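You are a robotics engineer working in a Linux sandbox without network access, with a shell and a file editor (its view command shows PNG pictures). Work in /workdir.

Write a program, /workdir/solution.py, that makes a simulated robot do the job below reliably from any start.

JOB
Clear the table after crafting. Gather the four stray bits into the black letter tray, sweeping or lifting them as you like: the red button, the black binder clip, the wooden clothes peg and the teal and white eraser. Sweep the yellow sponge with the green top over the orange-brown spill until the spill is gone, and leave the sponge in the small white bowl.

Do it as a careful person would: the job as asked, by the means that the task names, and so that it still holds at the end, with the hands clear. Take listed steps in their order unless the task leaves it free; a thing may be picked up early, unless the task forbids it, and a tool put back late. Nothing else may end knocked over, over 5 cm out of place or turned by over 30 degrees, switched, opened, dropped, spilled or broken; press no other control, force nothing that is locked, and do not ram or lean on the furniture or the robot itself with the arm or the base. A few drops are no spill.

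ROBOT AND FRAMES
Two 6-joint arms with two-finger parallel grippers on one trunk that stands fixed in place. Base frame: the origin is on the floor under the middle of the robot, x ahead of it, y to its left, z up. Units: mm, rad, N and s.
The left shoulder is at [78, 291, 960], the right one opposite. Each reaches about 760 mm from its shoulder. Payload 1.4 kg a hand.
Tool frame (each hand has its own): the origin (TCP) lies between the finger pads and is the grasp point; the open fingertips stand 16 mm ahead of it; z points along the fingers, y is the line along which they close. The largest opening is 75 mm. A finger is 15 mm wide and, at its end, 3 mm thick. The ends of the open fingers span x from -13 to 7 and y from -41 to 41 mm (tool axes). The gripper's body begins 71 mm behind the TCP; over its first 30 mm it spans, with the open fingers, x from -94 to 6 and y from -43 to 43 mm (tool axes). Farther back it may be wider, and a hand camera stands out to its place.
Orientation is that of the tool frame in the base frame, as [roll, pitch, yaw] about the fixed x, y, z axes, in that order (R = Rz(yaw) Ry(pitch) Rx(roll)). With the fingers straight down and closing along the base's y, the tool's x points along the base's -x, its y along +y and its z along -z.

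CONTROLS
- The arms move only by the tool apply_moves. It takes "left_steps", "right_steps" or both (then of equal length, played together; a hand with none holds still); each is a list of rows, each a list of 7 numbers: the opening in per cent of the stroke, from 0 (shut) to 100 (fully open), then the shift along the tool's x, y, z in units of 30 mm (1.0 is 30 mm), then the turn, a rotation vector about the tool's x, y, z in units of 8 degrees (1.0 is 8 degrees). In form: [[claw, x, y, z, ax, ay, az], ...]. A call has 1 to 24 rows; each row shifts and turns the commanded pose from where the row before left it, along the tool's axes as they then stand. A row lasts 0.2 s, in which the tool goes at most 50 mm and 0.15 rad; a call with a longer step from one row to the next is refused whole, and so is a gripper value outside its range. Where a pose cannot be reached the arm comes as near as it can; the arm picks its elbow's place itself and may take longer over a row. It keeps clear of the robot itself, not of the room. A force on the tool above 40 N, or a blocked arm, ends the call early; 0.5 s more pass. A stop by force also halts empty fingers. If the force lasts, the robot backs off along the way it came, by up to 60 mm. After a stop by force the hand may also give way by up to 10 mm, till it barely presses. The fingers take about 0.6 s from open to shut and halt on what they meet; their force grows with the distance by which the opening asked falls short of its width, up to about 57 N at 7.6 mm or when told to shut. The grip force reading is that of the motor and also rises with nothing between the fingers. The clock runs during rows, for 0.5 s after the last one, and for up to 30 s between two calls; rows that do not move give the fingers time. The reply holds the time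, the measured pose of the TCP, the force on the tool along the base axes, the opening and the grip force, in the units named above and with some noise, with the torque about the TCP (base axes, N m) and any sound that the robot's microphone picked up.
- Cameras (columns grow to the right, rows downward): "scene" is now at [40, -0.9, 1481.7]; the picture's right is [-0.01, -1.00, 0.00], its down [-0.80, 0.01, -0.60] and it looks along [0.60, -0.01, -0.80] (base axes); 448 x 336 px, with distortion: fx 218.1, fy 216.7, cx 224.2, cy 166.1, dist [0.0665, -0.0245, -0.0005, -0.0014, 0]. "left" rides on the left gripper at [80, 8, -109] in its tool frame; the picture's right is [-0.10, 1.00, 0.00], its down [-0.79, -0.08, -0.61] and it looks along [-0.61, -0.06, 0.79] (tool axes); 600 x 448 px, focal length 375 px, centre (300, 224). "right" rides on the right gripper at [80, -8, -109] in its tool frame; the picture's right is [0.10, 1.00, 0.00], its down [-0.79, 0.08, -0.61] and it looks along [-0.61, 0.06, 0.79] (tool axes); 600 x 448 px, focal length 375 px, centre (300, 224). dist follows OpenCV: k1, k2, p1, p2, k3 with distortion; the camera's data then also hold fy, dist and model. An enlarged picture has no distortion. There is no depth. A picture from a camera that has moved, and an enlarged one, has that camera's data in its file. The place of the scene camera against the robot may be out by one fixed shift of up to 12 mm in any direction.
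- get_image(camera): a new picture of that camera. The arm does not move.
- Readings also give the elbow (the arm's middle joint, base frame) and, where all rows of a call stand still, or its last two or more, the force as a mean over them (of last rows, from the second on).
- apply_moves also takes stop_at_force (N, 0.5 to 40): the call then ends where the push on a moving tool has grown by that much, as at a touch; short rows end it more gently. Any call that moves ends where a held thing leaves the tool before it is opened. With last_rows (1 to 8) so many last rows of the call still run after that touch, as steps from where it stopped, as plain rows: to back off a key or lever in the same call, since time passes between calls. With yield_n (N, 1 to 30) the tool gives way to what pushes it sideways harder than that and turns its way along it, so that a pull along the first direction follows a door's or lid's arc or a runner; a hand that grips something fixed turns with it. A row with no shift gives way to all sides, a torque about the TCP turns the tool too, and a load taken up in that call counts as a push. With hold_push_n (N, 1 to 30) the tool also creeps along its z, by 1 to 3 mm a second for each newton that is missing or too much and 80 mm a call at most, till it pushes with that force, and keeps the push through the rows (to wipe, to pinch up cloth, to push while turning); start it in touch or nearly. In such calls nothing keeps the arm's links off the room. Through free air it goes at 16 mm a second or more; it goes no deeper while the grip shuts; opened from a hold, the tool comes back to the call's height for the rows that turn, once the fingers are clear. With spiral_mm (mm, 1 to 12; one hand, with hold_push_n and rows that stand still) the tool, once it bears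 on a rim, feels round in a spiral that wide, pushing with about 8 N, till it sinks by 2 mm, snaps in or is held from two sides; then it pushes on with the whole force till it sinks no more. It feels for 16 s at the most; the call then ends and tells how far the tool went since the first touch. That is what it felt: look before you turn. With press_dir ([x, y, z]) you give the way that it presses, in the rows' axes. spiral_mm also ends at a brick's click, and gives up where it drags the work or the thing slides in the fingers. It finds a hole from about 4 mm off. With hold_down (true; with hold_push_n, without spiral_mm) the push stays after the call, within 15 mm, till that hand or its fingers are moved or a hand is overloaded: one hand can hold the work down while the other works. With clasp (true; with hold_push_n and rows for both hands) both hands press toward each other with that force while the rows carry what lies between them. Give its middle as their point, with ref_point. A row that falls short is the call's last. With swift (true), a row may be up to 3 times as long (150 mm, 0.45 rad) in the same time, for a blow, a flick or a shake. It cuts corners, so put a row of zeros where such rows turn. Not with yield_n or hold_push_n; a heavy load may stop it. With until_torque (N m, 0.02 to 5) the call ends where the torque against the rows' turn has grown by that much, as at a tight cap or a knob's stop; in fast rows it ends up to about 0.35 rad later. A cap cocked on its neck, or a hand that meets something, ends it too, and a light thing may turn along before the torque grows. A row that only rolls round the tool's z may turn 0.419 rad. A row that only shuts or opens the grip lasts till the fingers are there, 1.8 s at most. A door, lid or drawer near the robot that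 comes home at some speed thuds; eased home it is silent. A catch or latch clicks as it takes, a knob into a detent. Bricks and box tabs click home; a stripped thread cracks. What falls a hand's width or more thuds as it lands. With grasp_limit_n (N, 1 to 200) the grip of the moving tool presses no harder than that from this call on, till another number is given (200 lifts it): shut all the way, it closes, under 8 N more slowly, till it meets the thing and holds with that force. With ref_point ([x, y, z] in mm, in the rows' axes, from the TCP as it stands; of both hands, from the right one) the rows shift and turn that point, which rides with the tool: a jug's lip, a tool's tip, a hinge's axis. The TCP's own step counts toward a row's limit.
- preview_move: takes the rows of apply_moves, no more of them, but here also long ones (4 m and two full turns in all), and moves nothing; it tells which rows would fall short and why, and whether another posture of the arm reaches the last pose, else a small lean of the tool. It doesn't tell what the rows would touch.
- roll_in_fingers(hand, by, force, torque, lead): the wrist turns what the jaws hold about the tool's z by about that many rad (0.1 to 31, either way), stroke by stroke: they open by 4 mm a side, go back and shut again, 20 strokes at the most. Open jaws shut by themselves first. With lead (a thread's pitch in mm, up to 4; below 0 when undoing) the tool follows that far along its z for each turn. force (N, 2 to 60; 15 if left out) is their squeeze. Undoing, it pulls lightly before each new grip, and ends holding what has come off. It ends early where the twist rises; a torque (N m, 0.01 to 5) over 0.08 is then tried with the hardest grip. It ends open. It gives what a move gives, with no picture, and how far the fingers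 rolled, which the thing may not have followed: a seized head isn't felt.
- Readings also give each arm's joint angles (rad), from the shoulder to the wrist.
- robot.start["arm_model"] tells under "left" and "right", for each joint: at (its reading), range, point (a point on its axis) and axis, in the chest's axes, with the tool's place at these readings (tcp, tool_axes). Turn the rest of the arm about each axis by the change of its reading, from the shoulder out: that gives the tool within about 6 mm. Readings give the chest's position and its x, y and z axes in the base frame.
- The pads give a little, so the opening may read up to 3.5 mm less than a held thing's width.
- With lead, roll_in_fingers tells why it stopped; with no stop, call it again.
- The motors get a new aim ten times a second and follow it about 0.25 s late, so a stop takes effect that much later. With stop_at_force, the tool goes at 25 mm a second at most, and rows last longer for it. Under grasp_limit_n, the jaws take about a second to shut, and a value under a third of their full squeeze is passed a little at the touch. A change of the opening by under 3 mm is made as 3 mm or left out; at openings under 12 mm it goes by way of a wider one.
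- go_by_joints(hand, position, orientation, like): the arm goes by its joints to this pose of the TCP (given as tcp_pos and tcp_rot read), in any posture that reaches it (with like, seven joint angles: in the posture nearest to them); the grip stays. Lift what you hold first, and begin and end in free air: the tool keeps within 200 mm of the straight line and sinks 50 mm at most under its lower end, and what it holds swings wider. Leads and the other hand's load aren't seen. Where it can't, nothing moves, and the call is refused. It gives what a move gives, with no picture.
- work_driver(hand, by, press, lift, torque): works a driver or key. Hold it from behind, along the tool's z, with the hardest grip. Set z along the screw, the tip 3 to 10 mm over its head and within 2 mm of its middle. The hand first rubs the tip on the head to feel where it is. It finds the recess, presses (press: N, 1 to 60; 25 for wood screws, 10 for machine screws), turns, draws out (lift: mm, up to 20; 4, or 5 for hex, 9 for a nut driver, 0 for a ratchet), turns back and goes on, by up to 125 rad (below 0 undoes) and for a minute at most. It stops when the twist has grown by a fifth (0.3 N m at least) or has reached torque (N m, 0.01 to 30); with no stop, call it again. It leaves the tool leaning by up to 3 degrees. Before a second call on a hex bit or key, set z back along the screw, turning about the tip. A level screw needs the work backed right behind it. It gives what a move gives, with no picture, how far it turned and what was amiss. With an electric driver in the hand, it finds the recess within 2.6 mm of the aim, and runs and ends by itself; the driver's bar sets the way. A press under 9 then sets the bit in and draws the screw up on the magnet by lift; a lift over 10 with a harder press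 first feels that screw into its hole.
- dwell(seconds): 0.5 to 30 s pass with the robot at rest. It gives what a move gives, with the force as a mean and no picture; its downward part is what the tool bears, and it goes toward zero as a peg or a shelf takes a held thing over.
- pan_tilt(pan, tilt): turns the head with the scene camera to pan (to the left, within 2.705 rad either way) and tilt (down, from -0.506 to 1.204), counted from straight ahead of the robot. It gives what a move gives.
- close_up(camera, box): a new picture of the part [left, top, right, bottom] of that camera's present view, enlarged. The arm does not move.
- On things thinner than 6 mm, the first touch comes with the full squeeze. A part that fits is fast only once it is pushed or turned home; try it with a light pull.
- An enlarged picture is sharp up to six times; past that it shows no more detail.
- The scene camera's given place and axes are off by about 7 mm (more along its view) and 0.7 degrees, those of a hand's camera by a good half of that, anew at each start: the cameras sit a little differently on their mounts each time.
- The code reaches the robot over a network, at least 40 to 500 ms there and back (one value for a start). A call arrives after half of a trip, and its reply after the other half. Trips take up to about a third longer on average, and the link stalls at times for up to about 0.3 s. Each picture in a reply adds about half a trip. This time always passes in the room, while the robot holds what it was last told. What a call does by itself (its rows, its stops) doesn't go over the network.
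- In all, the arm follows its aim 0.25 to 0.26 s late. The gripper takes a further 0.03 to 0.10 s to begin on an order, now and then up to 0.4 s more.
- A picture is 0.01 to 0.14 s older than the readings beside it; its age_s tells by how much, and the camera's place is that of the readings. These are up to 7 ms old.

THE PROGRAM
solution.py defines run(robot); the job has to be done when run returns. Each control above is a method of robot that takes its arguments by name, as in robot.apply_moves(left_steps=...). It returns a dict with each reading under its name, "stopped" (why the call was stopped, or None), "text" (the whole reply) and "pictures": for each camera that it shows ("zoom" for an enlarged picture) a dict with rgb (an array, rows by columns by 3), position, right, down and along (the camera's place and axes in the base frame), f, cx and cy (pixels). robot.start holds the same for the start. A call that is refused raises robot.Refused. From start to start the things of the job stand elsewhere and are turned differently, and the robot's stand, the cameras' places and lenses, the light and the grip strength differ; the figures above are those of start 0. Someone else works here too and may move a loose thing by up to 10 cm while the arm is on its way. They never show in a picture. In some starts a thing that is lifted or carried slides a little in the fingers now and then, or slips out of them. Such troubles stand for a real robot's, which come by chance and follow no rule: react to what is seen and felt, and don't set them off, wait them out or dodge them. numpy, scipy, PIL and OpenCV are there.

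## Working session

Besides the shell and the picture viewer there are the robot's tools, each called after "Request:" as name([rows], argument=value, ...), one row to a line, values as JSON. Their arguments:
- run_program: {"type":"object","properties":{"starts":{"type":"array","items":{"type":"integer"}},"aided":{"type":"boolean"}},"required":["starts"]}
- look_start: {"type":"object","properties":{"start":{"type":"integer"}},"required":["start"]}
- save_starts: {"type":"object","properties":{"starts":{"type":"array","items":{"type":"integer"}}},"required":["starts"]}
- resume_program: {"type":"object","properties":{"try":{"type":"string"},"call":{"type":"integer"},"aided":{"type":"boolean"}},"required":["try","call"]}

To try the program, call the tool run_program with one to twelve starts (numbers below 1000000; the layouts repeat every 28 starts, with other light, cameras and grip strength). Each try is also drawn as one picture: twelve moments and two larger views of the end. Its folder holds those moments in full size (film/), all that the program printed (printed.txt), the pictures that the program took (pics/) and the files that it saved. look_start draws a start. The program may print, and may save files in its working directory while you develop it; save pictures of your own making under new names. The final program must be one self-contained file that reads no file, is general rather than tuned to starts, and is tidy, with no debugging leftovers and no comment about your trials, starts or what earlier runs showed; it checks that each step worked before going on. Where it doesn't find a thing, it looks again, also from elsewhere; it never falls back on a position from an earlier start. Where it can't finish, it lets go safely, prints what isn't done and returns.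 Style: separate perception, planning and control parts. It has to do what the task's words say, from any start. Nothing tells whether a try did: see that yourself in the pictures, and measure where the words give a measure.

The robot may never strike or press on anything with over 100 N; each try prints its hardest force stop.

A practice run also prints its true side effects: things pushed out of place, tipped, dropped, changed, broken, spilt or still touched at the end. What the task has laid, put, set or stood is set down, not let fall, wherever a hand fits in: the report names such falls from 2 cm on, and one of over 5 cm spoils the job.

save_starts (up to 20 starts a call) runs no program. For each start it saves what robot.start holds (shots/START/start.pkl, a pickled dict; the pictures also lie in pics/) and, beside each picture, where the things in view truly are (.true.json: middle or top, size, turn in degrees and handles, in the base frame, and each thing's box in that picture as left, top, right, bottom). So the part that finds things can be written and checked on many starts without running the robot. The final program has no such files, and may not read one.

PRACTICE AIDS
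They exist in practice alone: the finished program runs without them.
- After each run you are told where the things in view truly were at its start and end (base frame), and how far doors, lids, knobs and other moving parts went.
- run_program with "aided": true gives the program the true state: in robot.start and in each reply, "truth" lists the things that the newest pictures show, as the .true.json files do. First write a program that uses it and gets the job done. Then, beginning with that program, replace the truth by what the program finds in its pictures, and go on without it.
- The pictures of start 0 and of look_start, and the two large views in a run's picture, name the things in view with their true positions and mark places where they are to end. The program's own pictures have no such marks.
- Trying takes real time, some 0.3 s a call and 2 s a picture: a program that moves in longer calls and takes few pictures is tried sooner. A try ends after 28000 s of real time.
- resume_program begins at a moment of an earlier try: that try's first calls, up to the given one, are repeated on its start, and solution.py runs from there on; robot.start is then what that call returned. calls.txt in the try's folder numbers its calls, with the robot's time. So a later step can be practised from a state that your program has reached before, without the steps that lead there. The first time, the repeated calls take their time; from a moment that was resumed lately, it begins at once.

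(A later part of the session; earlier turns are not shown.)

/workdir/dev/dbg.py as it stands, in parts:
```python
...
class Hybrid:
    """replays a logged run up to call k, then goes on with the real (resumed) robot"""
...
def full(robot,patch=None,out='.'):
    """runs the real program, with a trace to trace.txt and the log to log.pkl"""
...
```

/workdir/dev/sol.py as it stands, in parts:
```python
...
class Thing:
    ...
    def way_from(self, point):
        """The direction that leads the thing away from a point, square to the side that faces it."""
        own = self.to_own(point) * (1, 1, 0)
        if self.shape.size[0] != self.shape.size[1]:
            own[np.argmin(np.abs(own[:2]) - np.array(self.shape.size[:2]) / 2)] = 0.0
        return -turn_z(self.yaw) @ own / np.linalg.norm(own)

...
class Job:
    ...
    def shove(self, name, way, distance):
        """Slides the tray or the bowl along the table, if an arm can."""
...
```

```bash
cd /workdir/dev; cat p3_plan.py; cat p4_move.py
```

```text
# ======================================================================================
# Planning
# ======================================================================================

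HOVER = 95.0                # lifted by this much, fingers and held things clear the tray's walls
SKIM = 25.0                 # the sponge is lifted by this much between strokes
LET_GO = 14.0               # the fingers open by this much to let go of a bit
SPONGE_SLANT = 0.38         # of the sponge at rest in the bowl
SPONGE_BED = (29.0, 16.0)   # its low edge then lies this far from the bowl's axis, and this high
OVER_BOWL = 75.0            # lifted by this much from there, the fingers clear the sponge's high end
SIGHT_LINE = np.array([-0.37, 0.0, 0.93])      # from a hand's camera past its fingertips, in tool axes
CAMERA_ON_TOOL = np.array([80.0, 0.0, -110.0])


def raised(pose, height):
    return pose[0] + UP * height, pose[1]


def leaning_out(arm, point, angles):
    """Turns that swing downward fingers away from the shoulder, which lets the arm reach farther."""
    return turn(-np.multiply.outer(angles, heading(arm.azimuth(point) + np.pi / 2)))


def hovering(pose):
    """The pose above or below this one at which the fingertips are at the height for travelling."""
    return raised(pose, TABLE_Z + HOVER - pose[0][2] - TIP * pose[1][2, 2])


def parking_pose(side):
    """Beside the robot, out of the head's view of the table."""
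    outward = 1.0 if side == "left" else -1.0
    return np.array([200.0, outward * 570.0, TABLE_Z + 210.0]), turn_z(outward * 0.5) @ DOWN


def hand_points(gap):
    """Points on the underside of the hand, in the tool frame; closest together near the fingertips."""
    points = [HAND_BODY[HAND_BODY[:, 2] > -100], HAND_CAMERA[HAND_CAMERA[:, 2] > -100]]
    points = [part[np.unique(np.round(part / 20), axis=0, return_index=True)[1]] for part in points]
    for side in (-1, 1):
        tip, root = finger_corners(gap, side)[:8].reshape(2, 2, 2, 3)
        for share in (0.0, 0.06, 0.13, 0.22, 0.33, 0.45, 0.6, 0.8, 1.0):
            heel, edge = tip + share * (root - tip)
            points += list(np.linspace(heel, edge, 2 + int(7 * share)))
    return np.concatenate(points)


def clearance(points, obstacles):
    """Least distance of each set of points to the obstacles."""
    return np.min([np.full(points.shape[:-2], 100.0)] + [o.distance(points).min(axis=-1) for o in obstacles], axis=0)


def best_in_reach(arm, poses, scores, shifts=(UP * HOVER,)):
    """Index of the best-scoring pose that the arm reaches, also when it is shifted in these ways; or None."""
    order = np.argsort(-scores)[:np.sum(np.isfinite(scores))]
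    for batch in np.array_split(order, len(order) // 300 + 1) if len(order) else ():
        worth = scores[batch].copy()
        for shift in (0.0, *shifts):
            joints, reached = arm.reach((poses[0][batch] + shift, poses[1][batch]))
            worth = np.where(reached, worth - 3.0 * np.maximum(0.9 - joints[:, 2], 0.0), -np.inf)
        if np.isfinite(worth.max()):
            return batch[np.argmax(worth)]
    return None


def plan_view(arm, point, swivel, distance):
    """A pose from which the hand's camera sees a point, with the hand turned by `swivel` from the arm's line."""
    leans, swivels = combinations(np.arange(0.0, 0.9, 0.07), swivel * np.array([1.0, 0.7, 0.4]))
    rotations = leaning_out(arm, point, leans) @ turn_z(arm.azimuth(point) + swivels) @ DOWN
    positions = point - rotations @ (CAMERA_ON_TOOL + distance * SIGHT_LINE)
    lowest = placed(hand_points(STROKE), (positions, rotations))[..., 2].min(axis=1)
    positions[:, 2] += np.maximum(TABLE_Z + HOVER + 5.0 - lowest, 0.0)
    best = best_in_reach(arm, (positions, rotations), -8.0 * leans - 3.0 * np.abs(swivels - swivel), shifts=())
    return None if best is None else (positions[best], rotations[best])


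def plan_touch(arm, spots, near, obstacles):
    """An upright tool pose with the open fingers on one of these spots of the table, near a point; or None."""
    spot, swivels = combinations(np.arange(len(spots)), (-1.2, 0.0, 1.2))
    poses = spots[spot] + UP * TIP, turn_z(arm.azimuth(spots[spot]) + swivels) @ DOWN
    free = clearance(placed(hand_points(STROKE), poses), obstacles) > 25.0
    best = best_in_reach(arm, poses, np.where(free, -0.05 * np.linalg.norm(spots[spot] - near, axis=1), -np.inf))
    return None if best is None else (poses[0][best], poses[1][best])


def search_points(side):
    """Points that together show one half of the table, also where the tray hides it from the head."""
    outward = 1.0 if side == "left" else -1.0
    return [np.array([x, outward * y, TABLE_Z])
            for x, y in ((420, 420), (400, 190), (470, 20), (590, 190), (700, 60), (640, 380))]


@dataclass(frozen=True)
class Grip:
    """How a thing may be taken."""
    offsets: tuple      # places for the pads along its length, counted from the best one
    ways: int           # number of evenly spread hand yaws that suit it
    openings: tuple     # the widest is best
    widest: float       # fingers that hold it properly are no farther apart
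    most_roll: float    # sideways lean of the hand at which both fingers still meet it
    force: float
    fuss: float = 1.0   # how much a lean of the hand counts against a grasp
    tips: float = 0.0   # height of the fingertips above the table
    shut_to: float = 0.0


GRIPS = {
    "button": Grip((0.0,), 24, (40.0, 32.0), 26.0, 0.0, 20.0, fuss=3.0),
    "clip": Grip((0.0,), 2, (48.0, 38.0), 31.0, 0.35, 12.0),
    "peg": Grip((0.0, 10.0, -10.0, 18.0), 2, (36.0, 26.0), 22.0, 0.3, 15.0),
    "eraser": Grip((0.0, -10.0, 10.0), 2, (46.0, 34.0), 28.0, 0.25, 20.0),
    "sponge": Grip((0.0,), 2, (STROKE,), 66.0, 0.15, 9.0, tips=9.0, shut_to=24.0),
}
HAND_TURNS = np.linspace(-np.pi, np.pi, 24, endpoint=False)


@dataclass(eq=False)
class Grasp:
    thing: Thing
    pose: tuple
    opening: float
    room: float

    def is_like(self, other):
        return (self.opening == other.opening and np.linalg.norm(self.pose[0] - other.pose[0]) < 14.0
                and np.linalg.norm(turn_vector(self.pose[1].T @ other.pose[1])) < 0.2)

    def room_from(self, obstacles):
        return clearance(placed(hand_points(self.opening), self.pose), obstacles)

    def carried_to(self, feet, turns, tilt=np.eye(3)):
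        """Tool poses that set the held thing on these points, turned by these angles and then tilted."""
        rotations = tilt @ turn_z(turns)
        return feet + rotations @ (self.pose[0] - self.thing.foot), rotations @ self.pose[1]

    def thing_at(self, pose):
        """The held thing, with the tool at this pose."""
        rotation = pose[1] @ self.pose[1].T
        foot = pose[0] + rotation @ (self.thing.foot - self.pose[0])
        return replace(self.thing, place=np.r_[foot[:2], self.thing.yaw + turn_vector(rotation)[2]], floor=foot[2])

    def points(self):
        """The undersides of the hand and of the held thing, in the tool frame."""
        corners = self.thing.shape.body[:24]
        underside = self.thing.to_base(np.concatenate([corners * (share, 1, 1) for share in (1.0, 0.6, 0.2)]))
        return np.r_[hand_points(self.opening), (underside - self.pose[0]) @ self.pose[1]]


def pad_middles(leans, height):
    """For each lean of the hand, the middle of that part of a finger's face which meets a thing of this height."""
    face = np.array([(x, 0.0, TIP - back) for back in np.arange(0.0, 25.0, 0.5) for x in np.arange(-4.0 - back, 7.0)])
    heights = leans[:, 2] @ face.T
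    meets = heights < heights.min(axis=1, keepdims=True) + height
    return meets @ face / meets.sum(axis=1, keepdims=True)


def plan_grasp(arm, thing, obstacles, table_edge, like=None, bound_for=()):
    """The grasp with most room, the best view and least lean, or None.

    Given tool axes `like`, it prefers a hand turned alike. Given points `bound_for`, it prefers a lean
    with which the arm can also hold the thing upright there, turned in many ways.
    """
    grip = GRIPS[thing.name]
    pitches, rolls = combinations(np.linspace(-0.7, 0.7, 15), np.unique(np.linspace(-1, 1, 9) * grip.most_roll))
    leans = DOWN @ turn(np.outer(pitches, (0, 1, 0))) @ turn(np.outer(rolls, (1, 0, 0)))
    merits = -grip.fuss * (9.0 * np.abs(pitches) + 16.0 * np.abs(rolls))
    for point in bound_for:
        turned = turn_z(HAND_TURNS)[:, None] @ leans
        merits += 4.0 * np.sqrt(np.minimum(arm.reach((point - TIP * turned[..., 2], turned))[1].sum(axis=0), 5))

    offsets, yaws, lean, openings = combinations(
        grip.offsets, thing.yaw + np.arange(grip.ways) * 2 * np.pi / grip.ways, np.arange(len(leans)), grip.openings)
    rotations = turn_z(yaws) @ leans[lean]
    pads = pad_middles(leans, min(thing.shape.size[2], 17.0))[lean]
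    positions = thing.to_base(np.outer(thing.shape.hold + offsets, (1, 0, 0))) - (rotations @ pads[..., None])[..., 0]
    rooms, over_edge = np.zeros(len(yaws)), np.zeros(len(yaws))
    for opening in grip.openings:
        these = openings == opening
        tips = placed(tip_corners(opening), (positions[these], rotations[these])).min(axis=1)
        positions[these, 2] += thing.floor + grip.tips - tips[:, 2]
        over_edge[these] = tips[:, 0] < table_edge + 4.0
        points = placed(hand_points(opening), (positions[these], rotations[these]))
        rooms[these] = np.where(points[..., 2].min(axis=1) < thing.floor - 0.1, -100.0, clearance(points, obstacles))
    to_camera = positions + rotations @ CAMERA_ON_TOOL + UP * thing.shape.size[2] - thing.middle
    views = clearance(thing.middle + to_camera[:, None] * np.linspace(0.15, 0.6, 8)[:, None], obstacles)
    scores = (np.minimum(rooms, 14.0) + 2.0 * np.minimum(rooms, 5.0) + 0.6 * np.clip(views, 0.0, 14.0) + merits[lean]
              - 0.15 * np.abs(offsets) + 0.4 * openings - 6.0 * over_edge)
    if like is not None:
        scores -= 12.0 * np.linalg.norm(turn_vector(like.T @ rotations), axis=1)
    best = best_in_reach(arm, (positions, rotations), np.where(rooms > -2.0, scores, -np.inf))
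    return None if best is None else Grasp(thing, (positions[best], rotations[best]), openings[best], rooms[best])


def plan_hover(arm, grasp):
    """A pose high over a grasp, turned alike, from which the camera sees the whole thing."""
    position, rotation = raised(grasp.pose, HOVER)
    to_thing, way = grasp.thing.middle - position - rotation @ CAMERA_ON_TOOL, rotation @ SIGHT_LINE
    aside = to_thing - way * to_thing[2] / way[2]
    poses = [(position + share * aside, rotation) for share in (1.0, 0.5)]
    return next((pose for pose in poses if arm.reach(pose)[1]), (position, rotation))


def plan_lift(arm, grasp, obstacles, table_edge):
    """The shift that lifts a gripped thing. It leads away from the table's edge, in case the thing slips."""
    position, rotation = grasp.pose
    rise = hovering(grasp.pose)[0] - position
    inward = np.clip(table_edge + 90.0 - grasp.thing.foot[0], 0.0, 70.0)
    for shift in rise + np.outer((1.0, 0.6, 0.3), (inward, 0.0, 0.0)):
        way = position + np.outer(np.linspace(0.0, 1.0, 12), shift)
        rooms = clearance(placed(grasp.points(), (way, rotation)), obstacles)
        if rooms.min() >= min(rooms[0], 12.0) and arm.reach((way[-1], rotation))[1]:
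            return shift
    return rise


def plan_shove(arm, thing, way, distance):
    """Tool poses by which the open fingers, passing over small things, slide the tray or the bowl; or None."""
    yaws, leans = combinations(np.arctan2(way[1], way[0]) + HAND_TURNS, np.arange(0.0, 0.65, 0.1))
    rotations = leaning_out(arm, thing.foot - way * thing.shape.size[1] / 2, leans) @ turn_z(yaws) @ DOWN
    touches = thing.foot + UP * 36.0 - way * 300.0 - TIP * rotations[..., 2]
    for _ in range(8):
        touches += np.outer(clearance(placed(hand_points(STROKE), (touches, rotations)), [thing]), way)
    path = np.outer((-15.0, distance, distance - 25.0), way)
    best = best_in_reach(arm, (touches, rotations), touches @ way - 20.0 * leans, shifts=(*path, path[0] + UP * 60.0))
    return None if best is None else [(touches[best] + shift, rotations[best]) for shift in path]


def plan_tray_place(arm, grasp, tray, gathered):
    """A tool pose that sets the held bit well inside the tray, apart from the bits already there."""
    along, across, turns = combinations(np.linspace(-90, 90, 10), np.linspace(-60, 60, 7), HAND_TURNS)
    feet = tray.to_base(np.c_[along, across, np.full(len(along), WALL)])
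    for tilt in leaning_out(arm, tray.foot, np.arange(0.0, 0.65, 0.15)):
        poses = grasp.carried_to(feet, turns, tilt)
        poses[0][:, 2] += feet[:, 2] - placed(grasp.points(), poses)[..., 2].min(axis=1)
        points = placed(grasp.points(), poses)
        rooms = np.minimum(tray.distance(points, from_inside=True).min(axis=1), clearance(points, gathered) + 5.0)
        scores = (np.minimum(rooms, 30.0) - 1.5 * np.abs(turns) - 0.04 * np.abs(along)
                  - 0.02 * np.linalg.norm(feet - grasp.thing.foot, axis=1))
        best = best_in_reach(arm, poses, np.where(rooms > 10.0, scores, -np.inf))
        if best is not None:
            return poses[0][best], poses[1][best]
    return None


def tray_goals(arm, tray):
    """A point over the near part of the tray, which a bit has to be brought to."""
    return [] if tray is None else [tray.foot - 45.0 * heading(arm.azimuth(tray.foot)) + UP * HOVER]


def sponge_goals(arm, stain, bowl):
    """The farthest points that the sponge has to be brought to."""
    goals = [] if bowl is None else [bowl.foot - 30.0 * heading(arm.azimuth(bowl.foot)) + UP * HOVER]
    if stain is not None and len(stain):
        middle = stain.mean(axis=0)
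        goals.append(middle + 45.0 * heading(arm.azimuth(middle)) + UP * SKIM)
    return goals


def plan_strokes(arm, grasp, stain, obstacles, table_edge):
    """Pairs of tool poses between which the held sponge passes over all points of a stain.

    The strokes run away from the shoulder where they can, because the soft wrist drags less that way.
    """
    length, width, _ = grasp.thing.shape.size
    outward = heading(arm.azimuth(stain.mean(axis=0)))
    options, leads = [], (1.0, 0.3, -0.4)
    for hand_turn, endways, lead_in, lead_out, trust in product(HAND_TURNS, (0, 1), leads, leads, (0.4, 0.7)):
        way = heading(grasp.thing.yaw + hand_turn + (0.0 if endways else np.pi / 2))
        way *= 1.0 if way @ outward > 0 else -1.0
        across = np.cross(UP, way)
        depth, breadth = (length, width) if endways else (width, length)
        along, beside = stain @ way, stain @ across
        spread = max(np.ptp(beside) - trust * breadth, 10.0)      # only the sponge's middle is trusted to wipe
        lanes = (beside.min() + beside.max()) / 2 + spread * np.linspace(-0.5, 0.5, 3 + int(spread / breadth))
        first = along.min() - lead_in * depth / 2
        last = max(along.max() + lead_out * depth / 2, first + 30.0)
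        feet = lanes[:, None, None] * across + np.linspace(first, last, 4)[:, None] * way + UP * TABLE_Z
        poses = grasp.carried_to(feet, hand_turn)
        room = clearance(placed(grasp.points(), poses), obstacles).min()
        if room > 4.0 and feet[..., 0].min() > table_edge + 15.0:
            score = (min(room, 25.0) + 3.0 * (lead_in + lead_out) + 5.0 * (way @ outward) - 4.0 * endways
                     - 0.7 * abs(hand_turn) - 40.0 * trust)
            options.append((score, poses[0][:, [0, -1]], poses[1]))
    for _, ends, rotation in sorted(options, key=lambda option: -option[0]):
        trial = np.r_[ends, ends + UP * SKIM, ends[:, [0, 0]] + UP * HOVER].reshape(-1, 3)
        if arm.reach((trial, np.broadcast_to(rotation, (len(trial), 3, 3))))[1].all():
            return [((start, rotation), (end, rotation)) for start, end in ends]
    return None


def plan_aside(arm, grasp, table_edge):
    """A tool pose that holds a thing out of the head's way, yet over the table in case it slips; or None."""
    ahead, across, turns = combinations((90.0, 60.0, 120.0), (540.0, 500.0), HAND_TURNS)
    feet = np.c_[table_edge + ahead, np.sign(arm.points[0, 1]) * across, np.full(len(ahead), TABLE_Z + HOVER)]
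    poses = grasp.carried_to(feet, turns)
    best = best_in_reach(arm, poses, 0.05 * (across - np.abs(ahead - 90.0)) - np.abs(turns), shifts=())
    return None if best is None else (poses[0][best], poses[1][best])


def plan_bowl_place(arm, grasp, bowl, obstacles):
    """A tool pose that beds the sponge in the bowl, or None. Being too long to lie flat, it goes in aslant."""
    turns, ends, leans = combinations(HAND_TURNS, (0.0, np.pi), np.arange(0.0, 0.4, 0.06))
    to_high_end = heading(grasp.thing.yaw + turns + ends)
    tilts = leaning_out(arm, bowl.foot, leans) @ turn(SPONGE_SLANT * np.cross(to_high_end, UP))
    lengthwise = (tilts @ to_high_end[..., None])[..., 0]
    low_edges = bowl.foot - to_high_end * SPONGE_BED[0] + UP * SPONGE_BED[1]
    poses = grasp.carried_to(low_edges + lengthwise * grasp.thing.shape.size[0] / 2, turns, tilts)
    points = placed(hand_points(STROKE), raised(poses, -5.0))
    off_wall = np.maximum(bowl.distance(points), bowl.distance(points, from_inside=True))
    rooms = np.minimum(clearance(points, obstacles), np.minimum(off_wall, points[..., 2] - TABLE_Z - 10.0).min(axis=1))
    scores = (2.0 * np.minimum(rooms, 8.0) - 40.0 * leans - 80.0 * np.maximum(0.3 - lengthwise[:, 2], 0.0)
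              - 0.5 * np.abs(turns) - 10.0 * poses[1][:, 2, 2])
    best = best_in_reach(arm, poses, scores, shifts=(UP * -8.0, UP * OVER_BOWL))
    return None if best is None else (poses[0][best], poses[1][best])


# ======================================================================================
# Control
# ======================================================================================


class Setback(Exception):
    """A step did not work."""


class Arm:
    """Moves one arm to true poses. Each move starts from the measured pose, so it takes up earlier errors."""
    ROW_SHIFT, ROW_TURN, MOST_ROWS = 30.0, np.radians(8.0), 24
    RUN_UP = np.array([0.014, 0.035, 0.03, -0.025, 0.01, 0.018])     # more than each joint's play
    SWERVE = 6.0                                                     # toward the shoulder, on turning to rise
    CREEP = 3.5                                                      # mm a row when feeling for a touch

    def __init__(self, robot, readings, side, kinematics):
        self.robot, self.readings, self.side, self.kinematics = robot, readings, side, kinematics
        self.claw = 100.0
        self.opened = STROKE        # the gap that the fingers were last opened to
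        self.grip = None            # while a thing is carried

    @property
    def read_pose(self):
        return (np.array(self.readings[f"{self.side}_tcp_pos"]),
                Rotation.from_euler("xyz", self.readings[f"{self.side}_tcp_rot"]).as_matrix())

    @property
    def joints(self):
        near = np.array(self.readings[f"{self.side}_joint angles"])[Kinematics.USED]
        return self.kinematics.joints_of_reading(self.read_pose, near)

    @property
    def pose(self):
        return self.kinematics.true_pose(self.joints)

    @property
    def gap(self):
        return self.readings[f"{self.side}_finger_gap"]

    @property
    def holds(self):
        """Whether something keeps the fingers from closing as far as they are told."""
        if self.grip is None:
            return False
        pressing = self.readings[f"{self.side}_grip_force"] > 3.0
        return self.gap > self.grip.shut_to + 2.0 or (self.grip.shut_to > 0.0 and pressing)

    def play(self, steps, **options):
        """Plays rows of six numbers each. The gap, not the robot's alarm, decides whether a thing is lost."""
        for first in range(0, len(steps), self.MOST_ROWS):
            rows = [[self.claw, *map(float, step)] for step in steps[first:first + self.MOST_ROWS]]
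            try:
                self.readings.update(self.robot.apply_moves(**{f"{self.side}_steps": rows}, **options))
            except self.robot.Refused as refusal:
                raise Setback(f"a move was refused ({refusal})") from refusal
            stopped = self.readings["stopped"]
            if self.grip is not None and not self.holds:
                self.grip = None
                raise Setback("it has slipped from the fingers")
            if stopped and "left the tool" not in stopped:
                raise Setback(f"the {self.side} arm was {stopped}")
            if stopped:
                return

    def joints_for(self, pose):
        joints, reached = self.kinematics.reach(pose, within=12.0)
        if not reached:
            raise Setback("a pose is out of reach")
        return joints

    def steps(self, start, goal, pace):
        """Rows that follow the joints' own way between two postures, easing in and out, but never sag."""
        for count in range(1, 200):
            shares = (1 - np.cos(np.linspace(0, np.pi, count + 1))) / 2
            positions, rotations = self.kinematics.read_pose(start + np.outer(shares, goal - start))
            positions[:, 2] = np.maximum(positions[:, 2], np.interp(shares, (0, 1), positions[[0, -1], 2]))
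            shifts = np.einsum("nij,ni->nj", rotations[:-1], np.diff(positions, axis=0))
            turns = turn_vector(rotations[:-1].transpose(0, 2, 1) @ rotations[1:])
            if np.linalg.norm(shifts, axis=1).max() <= pace and np.linalg.norm(turns, axis=1).max() <= 0.14:
                break
        return np.c_[shifts / self.ROW_SHIFT, turns / self.ROW_TURN]

    def off(self, pose):
        return np.linalg.norm(self.pose[0] - pose[0])

    def go(self, pose, pace=45.0, within=8.0):
        goal = self.joints_for(pose)
        for _ in range(5):
            self.play(self.steps(self.joints, goal, pace))
            if self.off(pose) < within and not self.readings["stopped"]:
                return
        if self.off(pose) > 20.0:
            raise Setback(f"the {self.side} arm does not get where it is sent")

    def settle(self, pose, within=1.5):
        """Comes down to a pose exactly. Every joint arrives from one side, so its friction lags alike each time."""
        goal = self.joints_for(pose)
        for _ in range(4):
            self.play(np.r_[self.steps(self.joints, goal - self.RUN_UP, 20.0), np.zeros((1, 6)),
                            self.steps(goal - self.RUN_UP, goal, 10.0)])
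            if self.off(pose) < within:
                return

    def slide(self, shift, pace, **options):
        """Shifts the commanded pose without correcting it, as is right while contact bends the wrist."""
        count = int(np.ceil(np.linalg.norm(shift) / pace))
        step = np.r_[self.pose[1].T @ shift / (count * self.ROW_SHIFT), np.zeros(3)]
        self.play(np.tile(step, (count, 1)), **options)

    def rise_to(self, height):
        for _ in range(5):
            missing = height - self.pose[0][2]
            if missing < 4.0:
                return
            self.slide(UP * missing, 15.0)

    def draw_up(self, height):
        """Lifts the hand plumb after it has come down, against the inward swerve that the joints' friction gives."""
        self.slide(UP * height + heading(self.kinematics.azimuth(self.pose[0])) * self.SWERVE, 8.0)

    def ease_up(self, height):
        """Takes the hand's weight off what it bears on, and lifts it by about this much."""
        goal = self.pose[0][2] + height
        for _ in range(6):
            if self.pose[0][2] < goal:
                self.slide(UP * 2.5, 2.5)

    def pressing(self, force):
        return {"hold_push_n": force, "press_dir": [float(part) for part in -self.pose[1].T @ UP]}

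    def touch_down(self, force, expected, lowest):
        """Creeps down till the tool bears on something, or till the TCP is at `lowest`; returns its height."""
        for _ in range(20):
            height = self.pose[0][2]
            rows = int(np.clip((height - expected) / self.CREEP, 4, self.MOST_ROWS))
            self.play(np.zeros((rows, 6)), **self.pressing(force))
            if height - self.pose[0][2] < 1.2 or self.pose[0][2] < lowest:
                break
        return self.pose[0][2]

    def open_to(self, gap):
        self.opened, self.grip = min(float(gap), STROKE), None
        self.claw = 100.0 * self.opened / STROKE
        self.play(np.zeros((1, 6)))

    def shut(self, grip):
        """Closes the fingers with a grip's force; true if they hold something of the right width."""
        self.claw = 100.0 * grip.shut_to / STROKE
        self.play(np.zeros((1, 6)), grasp_limit_n=grip.force)
        self.play(np.zeros((2, 6)))
        self.grip = grip
        if not self.holds or self.gap > grip.widest:
            self.grip = None
        return self.holds


class Cameras:
    """Takes pictures and hands them on as views, together with the arms' readings."""
    HEAD_TILT = 1.0

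    def __init__(self, robot, readings, arms, calibration):
        self.robot, self.arms, self.calibration = robot, arms, calibration
        readings.update(robot.pan_tilt(pan=0.0, tilt=self.HEAD_TILT))
        self.overview = robot.get_image(camera="scene")["pictures"]["scene"]

    def view(self, source, picture, rgb, missing, focal, centre):
        joints = {side: arm.joints for side, arm in self.arms.items()}
        if source in joints:
            joints[source] = self.calibration.joints_at_picture(source, picture, joints[source])
        gaps = {side: arm.gap for side, arm in self.arms.items()}
        return View(source, rgb, missing, focal, np.array(centre), camera_pose(picture), joints, gaps)

    def from_hand(self, side):
        picture = self.robot.get_image(camera=side)["pictures"][side]
        missing = np.zeros(picture["rgb"].shape[:2], bool)
        return self.view(side, picture, picture["rgb"], missing, picture["f"], (picture["cx"], picture["cy"]))

    def from_head(self, area, tiles=1):
        """An enlarged view of the table between the bounds ((x, x), (y, y)), made of tiles side by side."""
        overview = self.overview
        position, axes = camera_pose(overview)
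        corners = (np.array([(x, y, TABLE_Z) for x in area[0] for y in area[1]]) - position) @ axes
        pixels = overview["f"] * corners[:, :2] / corners[:, 2:] + (overview["cx"], overview["cy"])
        (left, top), (right, bottom) = np.clip([pixels.min(axis=0), pixels.max(axis=0)], 3,
                                               np.array(overview["rgb"].shape[1::-1]) - 3)
        cuts = np.linspace(left, right, tiles + 1)
        boxes = [[int(a - 3), int(top), int(b + 3), int(bottom)] for a, b in zip(cuts, cuts[1:])]
        pictures = [self.robot.close_up(camera="scene", box=box)["pictures"]["zoom"] for box in boxes]
        return self.view("scene", pictures[0], *stitched(pictures))
```

```bash
cd /workdir; cat > solution.py <<'E'
def run(robot):
    print([(t['name'],t['centre']) for t in robot.get_image(camera='scene').get('truth') or []])
E
sed -n 198,216p runs/044_start185/calls.txt | cut -c1-150; sed -n 398,418p runs/044_start185/calls.txt | cut -c1-150
```

```text
198 333.5 s apply_moves
199 335.3 s apply_moves
200 335.4 s close_up
201 335.4 s close_up
202 335.6 s close_up
203 340.7 s apply_moves
204 341.5 s apply_moves
205 344.6 s apply_moves
206 345.4 s apply_moves
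207 349.8 s apply_moves
208 350.6 s apply_moves
209 352.1 s apply_moves
210 353.1 s apply_moves
211 354.5 s apply_moves
212 359.2 s apply_moves
213 359.3 s close_up
214 359.4 s close_up
215 359.5 s close_up
216 367.9 s apply_moves
398 657.1 s apply_moves
399 658.1 s apply_moves
400 662.7 s apply_moves
401 662.8 s close_up
402 662.9 s close_up
403 663.0 s close_up
404 668.5 s apply_moves
405 669.9 s apply_moves
406 673.1 s apply_moves
407 673.8 s apply_moves
408 677.6 s apply_moves
409 678.4 s apply_moves
410 680.0 s apply_moves
411 680.9 s apply_moves
412 682.3 s apply_moves
413 687.3 s apply_moves
414 687.3 s close_up
415 687.4 s close_up
416 687.5 s close_up
```

Request:
resume_program(try="044_start185", call=403, aided=true)

```text
start 185: the program ran to its end; ended at 663 s after 1 calls; force stops 0; side effects: none; picture: runs/045_start185/film.png
truly, at the start (base frame, mm): button middle [419.0, 187.0, 762.0], turned 11.0 degrees; letter tray middle [516.0, 38.0, 792.0], turned 84.0 degrees; binder clip middle [430.0, 297.0, 772.0], turned 170.0 degrees; clothes peg middle [567.0, 240.0, 765.0], turned 88.0 degrees; eraser middle [467.0, 347.0, 766.0], turned -174.0 degrees; sponge middle [455.0, -342.0, 776.0]; small bowl middle [580.0, -231.0, 783.0], turned -6.0 degrees; binder clip jaw middle [422.0, 288.0, 772.0], turned to -0.0 degrees (shut 0.0, open 40.0)
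truly, at the end (base frame, mm): button middle [494.0, 86.0, 766.0], turned 170.0 degrees; letter tray middle [505.0, 29.0, 792.0], turned 94.0 degrees; binder clip middle [408.0, 69.0, 776.0], turned -177.0 degrees; eraser middle [435.0, 7.0, 770.0], turned -165.0 degrees; sponge middle [586.0, -227.0, 809.0]; small bowl middle [580.0, -231.0, 783.0], turned -6.0 degrees
truly, parts that move: binder clip jaw turns from 0 (shut) to 40 (open) degrees: -0 at the start, -0 to 9.5 on the way, -0 at the end; clothes peg jaw turns from 0 (shut) to 22 (open) degrees: -0 at the start, -0 to -0 on the way, -0 at the end; loaded glue stick slides from 0 (shut) to 50 (open) mm: 0 at the start, 0 to 0 on the way, 0 at the end
[('button', [494.0, 86.0, 766.0]), ('letter tray', [505.0, 29.0, 792.0]), ('binder clip', [408.0, 69.0, 776.0]), ('clothes peg', [482.0, 46.0, 769.0]), ('eraser', [435.0, 7.0, 770.0]), ('sponge', [586.0, -227.0, 809.0]), ('small bowl', [580.0, -231.0, 783.0])]
```

```bash
cd /workdir
cat > solution.py <<'E'
import sys; sys.path.insert(0,'/workdir/dev'); import dbg
from dbg import *
class Done(BaseException): pass
def run(robot):
    def lay(self):
        self.shove("tray", self.things["tray"].way_from(self.spill.mean(axis=0)), 15.0)
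        raise Done
    Job.lay_spill_free=lay
    try: dbg.full(Hybrid(robot,'044_start185',202))
    except Done: pass
E
cd dev; sed -n '/^class Observer/,$p' p2_see.py
```

```text
class Observer:
    """Keeps the newest known place of each thing on the table."""

    def __init__(self, start):
        self.calibration = Calibration(start)
        self.things = {}
        self.table_edge = WORK_AREA[0][0]
        self.bare_spots = np.zeros((0, 3))

    def study(self, view):
        sure = self.calibration.settled or view.source == "scene"
        camera = self.calibration.camera(view)
        return Study(view, camera, self.table_edge, self.robot_mask(view, camera, 0.01 if sure else 0.035),
                     self.things.get("tray"), 0.02 if sure else 0.1)

    def robot_mask(self, view, camera, margin):
        """The part of a view that the robot's own hands and arms cover."""
        cube = prism(mirrored([(45.0, 45.0), (-45.0, 45.0)]), -45.0, 45.0)
        solids = []
        for side in SIDES if view.source == "scene" else (view.source,):
            arm = self.calibration.arms[side]
            position, tool = arm.true_pose(view.joints[side])
            parts = [finger_corners(view.gaps[side], -1), finger_corners(view.gaps[side], 1), HAND_BODY]
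            if view.source == "scene":
                parts.append(HAND_CAMERA)
                joints = arm.skeleton(view.joints[side])
                solids += [np.r_[a + cube, b + cube] for a, b in zip(joints, joints[1:])]
            solids += [part @ tool.T + position for part in parts]
        grow = round(view.focal * margin)
        return np.any([view.hull_mask((solid - camera[0]) @ camera[1], grow) for solid in solids], axis=0)

    def note_table(self, view):
        """Records the table's front edge and bare spots, and the tray, which all further study builds on."""
        self.table_edge = WORK_AREA[0][0]
        self.table_edge = self.study(view).front_edge()
        study = self.study(view)
        self.bare_spots = study.bare_spots()
        self.note(study, ["tray"])
        self.follow(study, "tray")

    def note_bearings(self, study, landmarks):
        """Refines the calibration by a hand camera's view of its own fingertips and of landmarks."""
        side, gap = study.view.source, study.view.gaps[study.view.source]
        for finger in (-1, 1):
            point = np.array([FINGERTIP_APEX[0], finger * (gap / 2 + FINGERTIP_APEX[1]), TIP])
            pixel = study.fingertip(study.view.pixels(self.calibration.from_tool(side, point)))
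            if pixel is not None:
                self.calibration.fingertips[side].append((point, study.view.rays(pixel)))
        for name, landmark in landmarks.items():
            sighting = self.sight(study, name)
            if sighting and sighting.trusted.sum() >= 18:
                landmark.sightings.append(sighting)
        self.calibration.solve()

    def sight(self, study, name):
        """The likeliest sighting of a thing: a good fit, wholly in view, near its last place."""
        known = self.things.get(name)

        def moved(sighting):
            return 100.0 if known is None else np.linalg.norm(sighting.thing.foot - known.foot)

        sightings = study.find(name, known)
        if name in BITS:
            larger = [self.things[other] for other in ("sponge", "bowl") if other in self.things]
            sightings = [s for s in sightings if all(other.beside(s.thing.foot) > 15.0 for other in larger)]
        if name == "sponge" and "bowl" in self.things:
            bowl = self.things["bowl"]
            on_bowl = study.find(name, known, floor=bowl.floor + bowl.shape.size[2] - WALL)
            sightings = ([s for s in sightings if bowl.beside(s.thing.foot) > 0.0]
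                         + [replace(s, doubt=s.doubt / 2)       # since it may lie aslant there
                            for s in on_bowl if bowl.beside(s.thing.foot) < 0.0])
        sightings = [s for s in sightings if s.doubt < (1.5 if moved(s) < 25.0 else 1.0 - 0.05 * np.sum(~s.trusted))]
        return min(sightings, key=lambda s: s.doubt + 0.03 * np.sum(~s.trusted) + moved(s) / 300, default=None)

    def note(self, study, names, least_trusted=11):
        """Records the places of those of these things that the view shows, and returns their sightings."""
        sightings = {name: self.sight(study, name) for name in names}
        sightings = {name: s for name, s in sightings.items() if s and s.trusted.sum() >= least_trusted}
        self.things.update({name: sighting.thing for name, sighting in sightings.items()})
        return sightings

    def refine(self, study, names):
        """Corrects the places of those of these things that show wholly and about where they were."""
        for name in names:
            sighting = self.sight(study, name)
            if sighting and sighting.thing.sure and self.things[name].beside(sighting.thing.foot) < 10.0:
                self.things[name] = sighting.thing

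    def follow(self, study, name):
        """Follows the tray or the bowl by its edges; false if it is not near its last place."""
        thing = study.follow(self.things[name]) if name in self.things else None
        if thing is not None:
            self.things[name] = thing
        return thing is not None
```

Request:
resume_program(try="044_start185", call=202, aided=true)

```text
start 185: the program ran to its end; ended at 386 s after 13 calls; force stops 0; side effects: none; picture: runs/046_start185/film.png
truly, at the start (base frame, mm): button middle [419.0, 187.0, 762.0], turned 11.0 degrees; letter tray middle [516.0, 38.0, 792.0], turned 84.0 degrees; binder clip middle [430.0, 297.0, 772.0], turned 170.0 degrees; clothes peg middle [567.0, 240.0, 765.0], turned 88.0 degrees; eraser middle [467.0, 347.0, 766.0], turned -174.0 degrees; sponge middle [455.0, -342.0, 776.0]; small bowl middle [580.0, -231.0, 783.0], turned -6.0 degrees; binder clip jaw middle [422.0, 288.0, 772.0], turned to -0.0 degrees (shut 0.0, open 40.0)
truly, at the end (base frame, mm): button middle [515.0, 28.0, 766.0], turned 162.0 degrees; letter tray middle [517.0, -29.0, 792.0], turned 86.0 degrees; binder clip middle [427.0, 24.0, 776.0], turned 174.0 degrees; eraser middle [445.0, -41.0, 770.0], turned -174.0 degrees; sponge middle [455.0, -342.0, 776.0]; small bowl middle [580.0, -231.0, 783.0], turned -6.0 degrees
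truly, parts that move: binder clip jaw turns from 0 (shut) to 40 (open) degrees: -0 at the start, -0 to 9.5 on the way, -0 at the end; clothes peg jaw turns from 0 (shut) to 22 (open) degrees: -0 at the start, -0 to -0 on the way, -0 at the end; loaded glue stick slides from 0 (shut) to 50 (open) mm: 0 at the start, 0 to 0 on the way, 0 at the end; glue gun switch slides from 0 (shut) to 8 (open) mm: 0 at the start, 0 to 0 on the way, 0 at the end; glue gun trigger slides from 0 (shut) to 12 (open) mm: -0 at the start, -0 to -0 on the way, -0 at the end
```

```bash
cd /workdir/dev; cat moved.py; cat > t_pert2.py <<'E'
import pickle,glob,sys,numpy as np
for d in sorted(glob.glob('../runs/0[2-4]*_start*')):
    try: log=pickle.load(open(d+'/log.pkl','rb'))
    except Exception: continue
    last={}; out=[]
    for k,(n,kw,r) in enumerate(log):
        for t in r.get('truth') or []:
            if t['name'] in('letter tray','small bowl'):
                c=np.array(t['centre'])
                if t['name'] in last and np.linalg.norm(c-last[t['name']])>30: out.append((k,t['name'],(c-last[t['name']])[:2].round().tolist()))
                last[t['name']]=c
    if out: print(d[8:],len(log),out)
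E
timeout 560 python3 t_pert2.py
```

```text
"""when did things move?"""
import pickle,sys,numpy as np
run=sys.argv[1]; names=sys.argv[2:] or ['letter tray','small bowl']
L=pickle.load(open('../runs/'+run+'/log.pkl','rb')); last={}
for i,e in enumerate(L):
    r=e[2]
    if 'clock' in r: rd=r
    for t in r.get('truth') or []:
        if t['name'] in names:
            c=np.array(t['centre'])
            if t['name'] not in last or np.linalg.norm(c-last[t['name']])>1.5:
                last[t['name']]=c; s='left' if 'left_steps' in e[1] else 'right'
                print(i,e[0],[k for k in e[1] if 'steps' not in k],t['name'],c,t.get('yaw'),t.get('tilt'),s,rd[s+'_tcp_pos'],rd[s+'_contact_force'],rd[s+'_finger_gap'])
021_start10 549 [(15, 'letter tray', [32.0, -20.0])]
026_start0 373 [(51, 'small bowl', [8.0, -50.0])]
026_start15 355 [(48, 'small bowl', [67.0, 73.0])]
027_start24 355 [(48, 'small bowl', [-7.0, -34.0]), (49, 'small bowl', [-7.0, -32.0])]
027_start25 265 [(74, 'letter tray', [-11.0, -52.0])]
028_start25 209 [(74, 'letter tray', [-7.0, -47.0])]
028_start26 234 [(72, 'letter tray', [-15.0, -79.0]), (86, 'letter tray', [7.0, 60.0]), (223, 'letter tray', [-13.0, -44.0])]
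028_start7 236 [(75, 'letter tray', [0.0, -71.0]), (89, 'letter tray', [1.0, 37.0])]
029_start12 239 [(77, 'small bowl', [-74.0, 60.0]), (95, 'small bowl', [29.0, -33.0]), (228, 'small bowl', [-31.0, 22.0])]
029_start24 403 [(80, 'small bowl', [-49.0, 15.0]), (94, 'small bowl', [31.0, 1.0]), (393, 'small bowl', [-47.0, 12.0])]
029_start9 303 [(79, 'small bowl', [-60.0, 70.0])]
030_start12 258 [(80, 'small bowl', [-70.0, 59.0]), (247, 'small bowl', [-92.0, 74.0])]
030_start24 250 [(82, 'small bowl', [-39.0, 14.0]), (97, 'small bowl', [47.0, 3.0]), (239, 'small bowl', [-45.0, 11.0])]
030_start9 232 [(77, 'small bowl', [-62.0, 70.0]), (92, 'small bowl', [23.0, -33.0]), (222, 'small bowl', [-20.0, 26.0])]
036_start43 349 [(14, 'letter tray', [20.0, -54.0]), (204, 'letter tray', [-7.0, 37.0])]
037_start44 447 [(14, 'letter tray', [-10.0, -50.0]), (233, 'letter tray', [2.0, 35.0])]
044_start185 417 [(15, 'letter tray', [-1.0, -82.0]), (207, 'letter tray', [-8.0, 67.0]), (408, 'letter tray', [-5.0, -51.0])]
044_start194 375 [(44, 'small bowl', [-13.0, 86.0])]
046_start185 216 [(15, 'letter tray', [-1.0, -82.0])]
```

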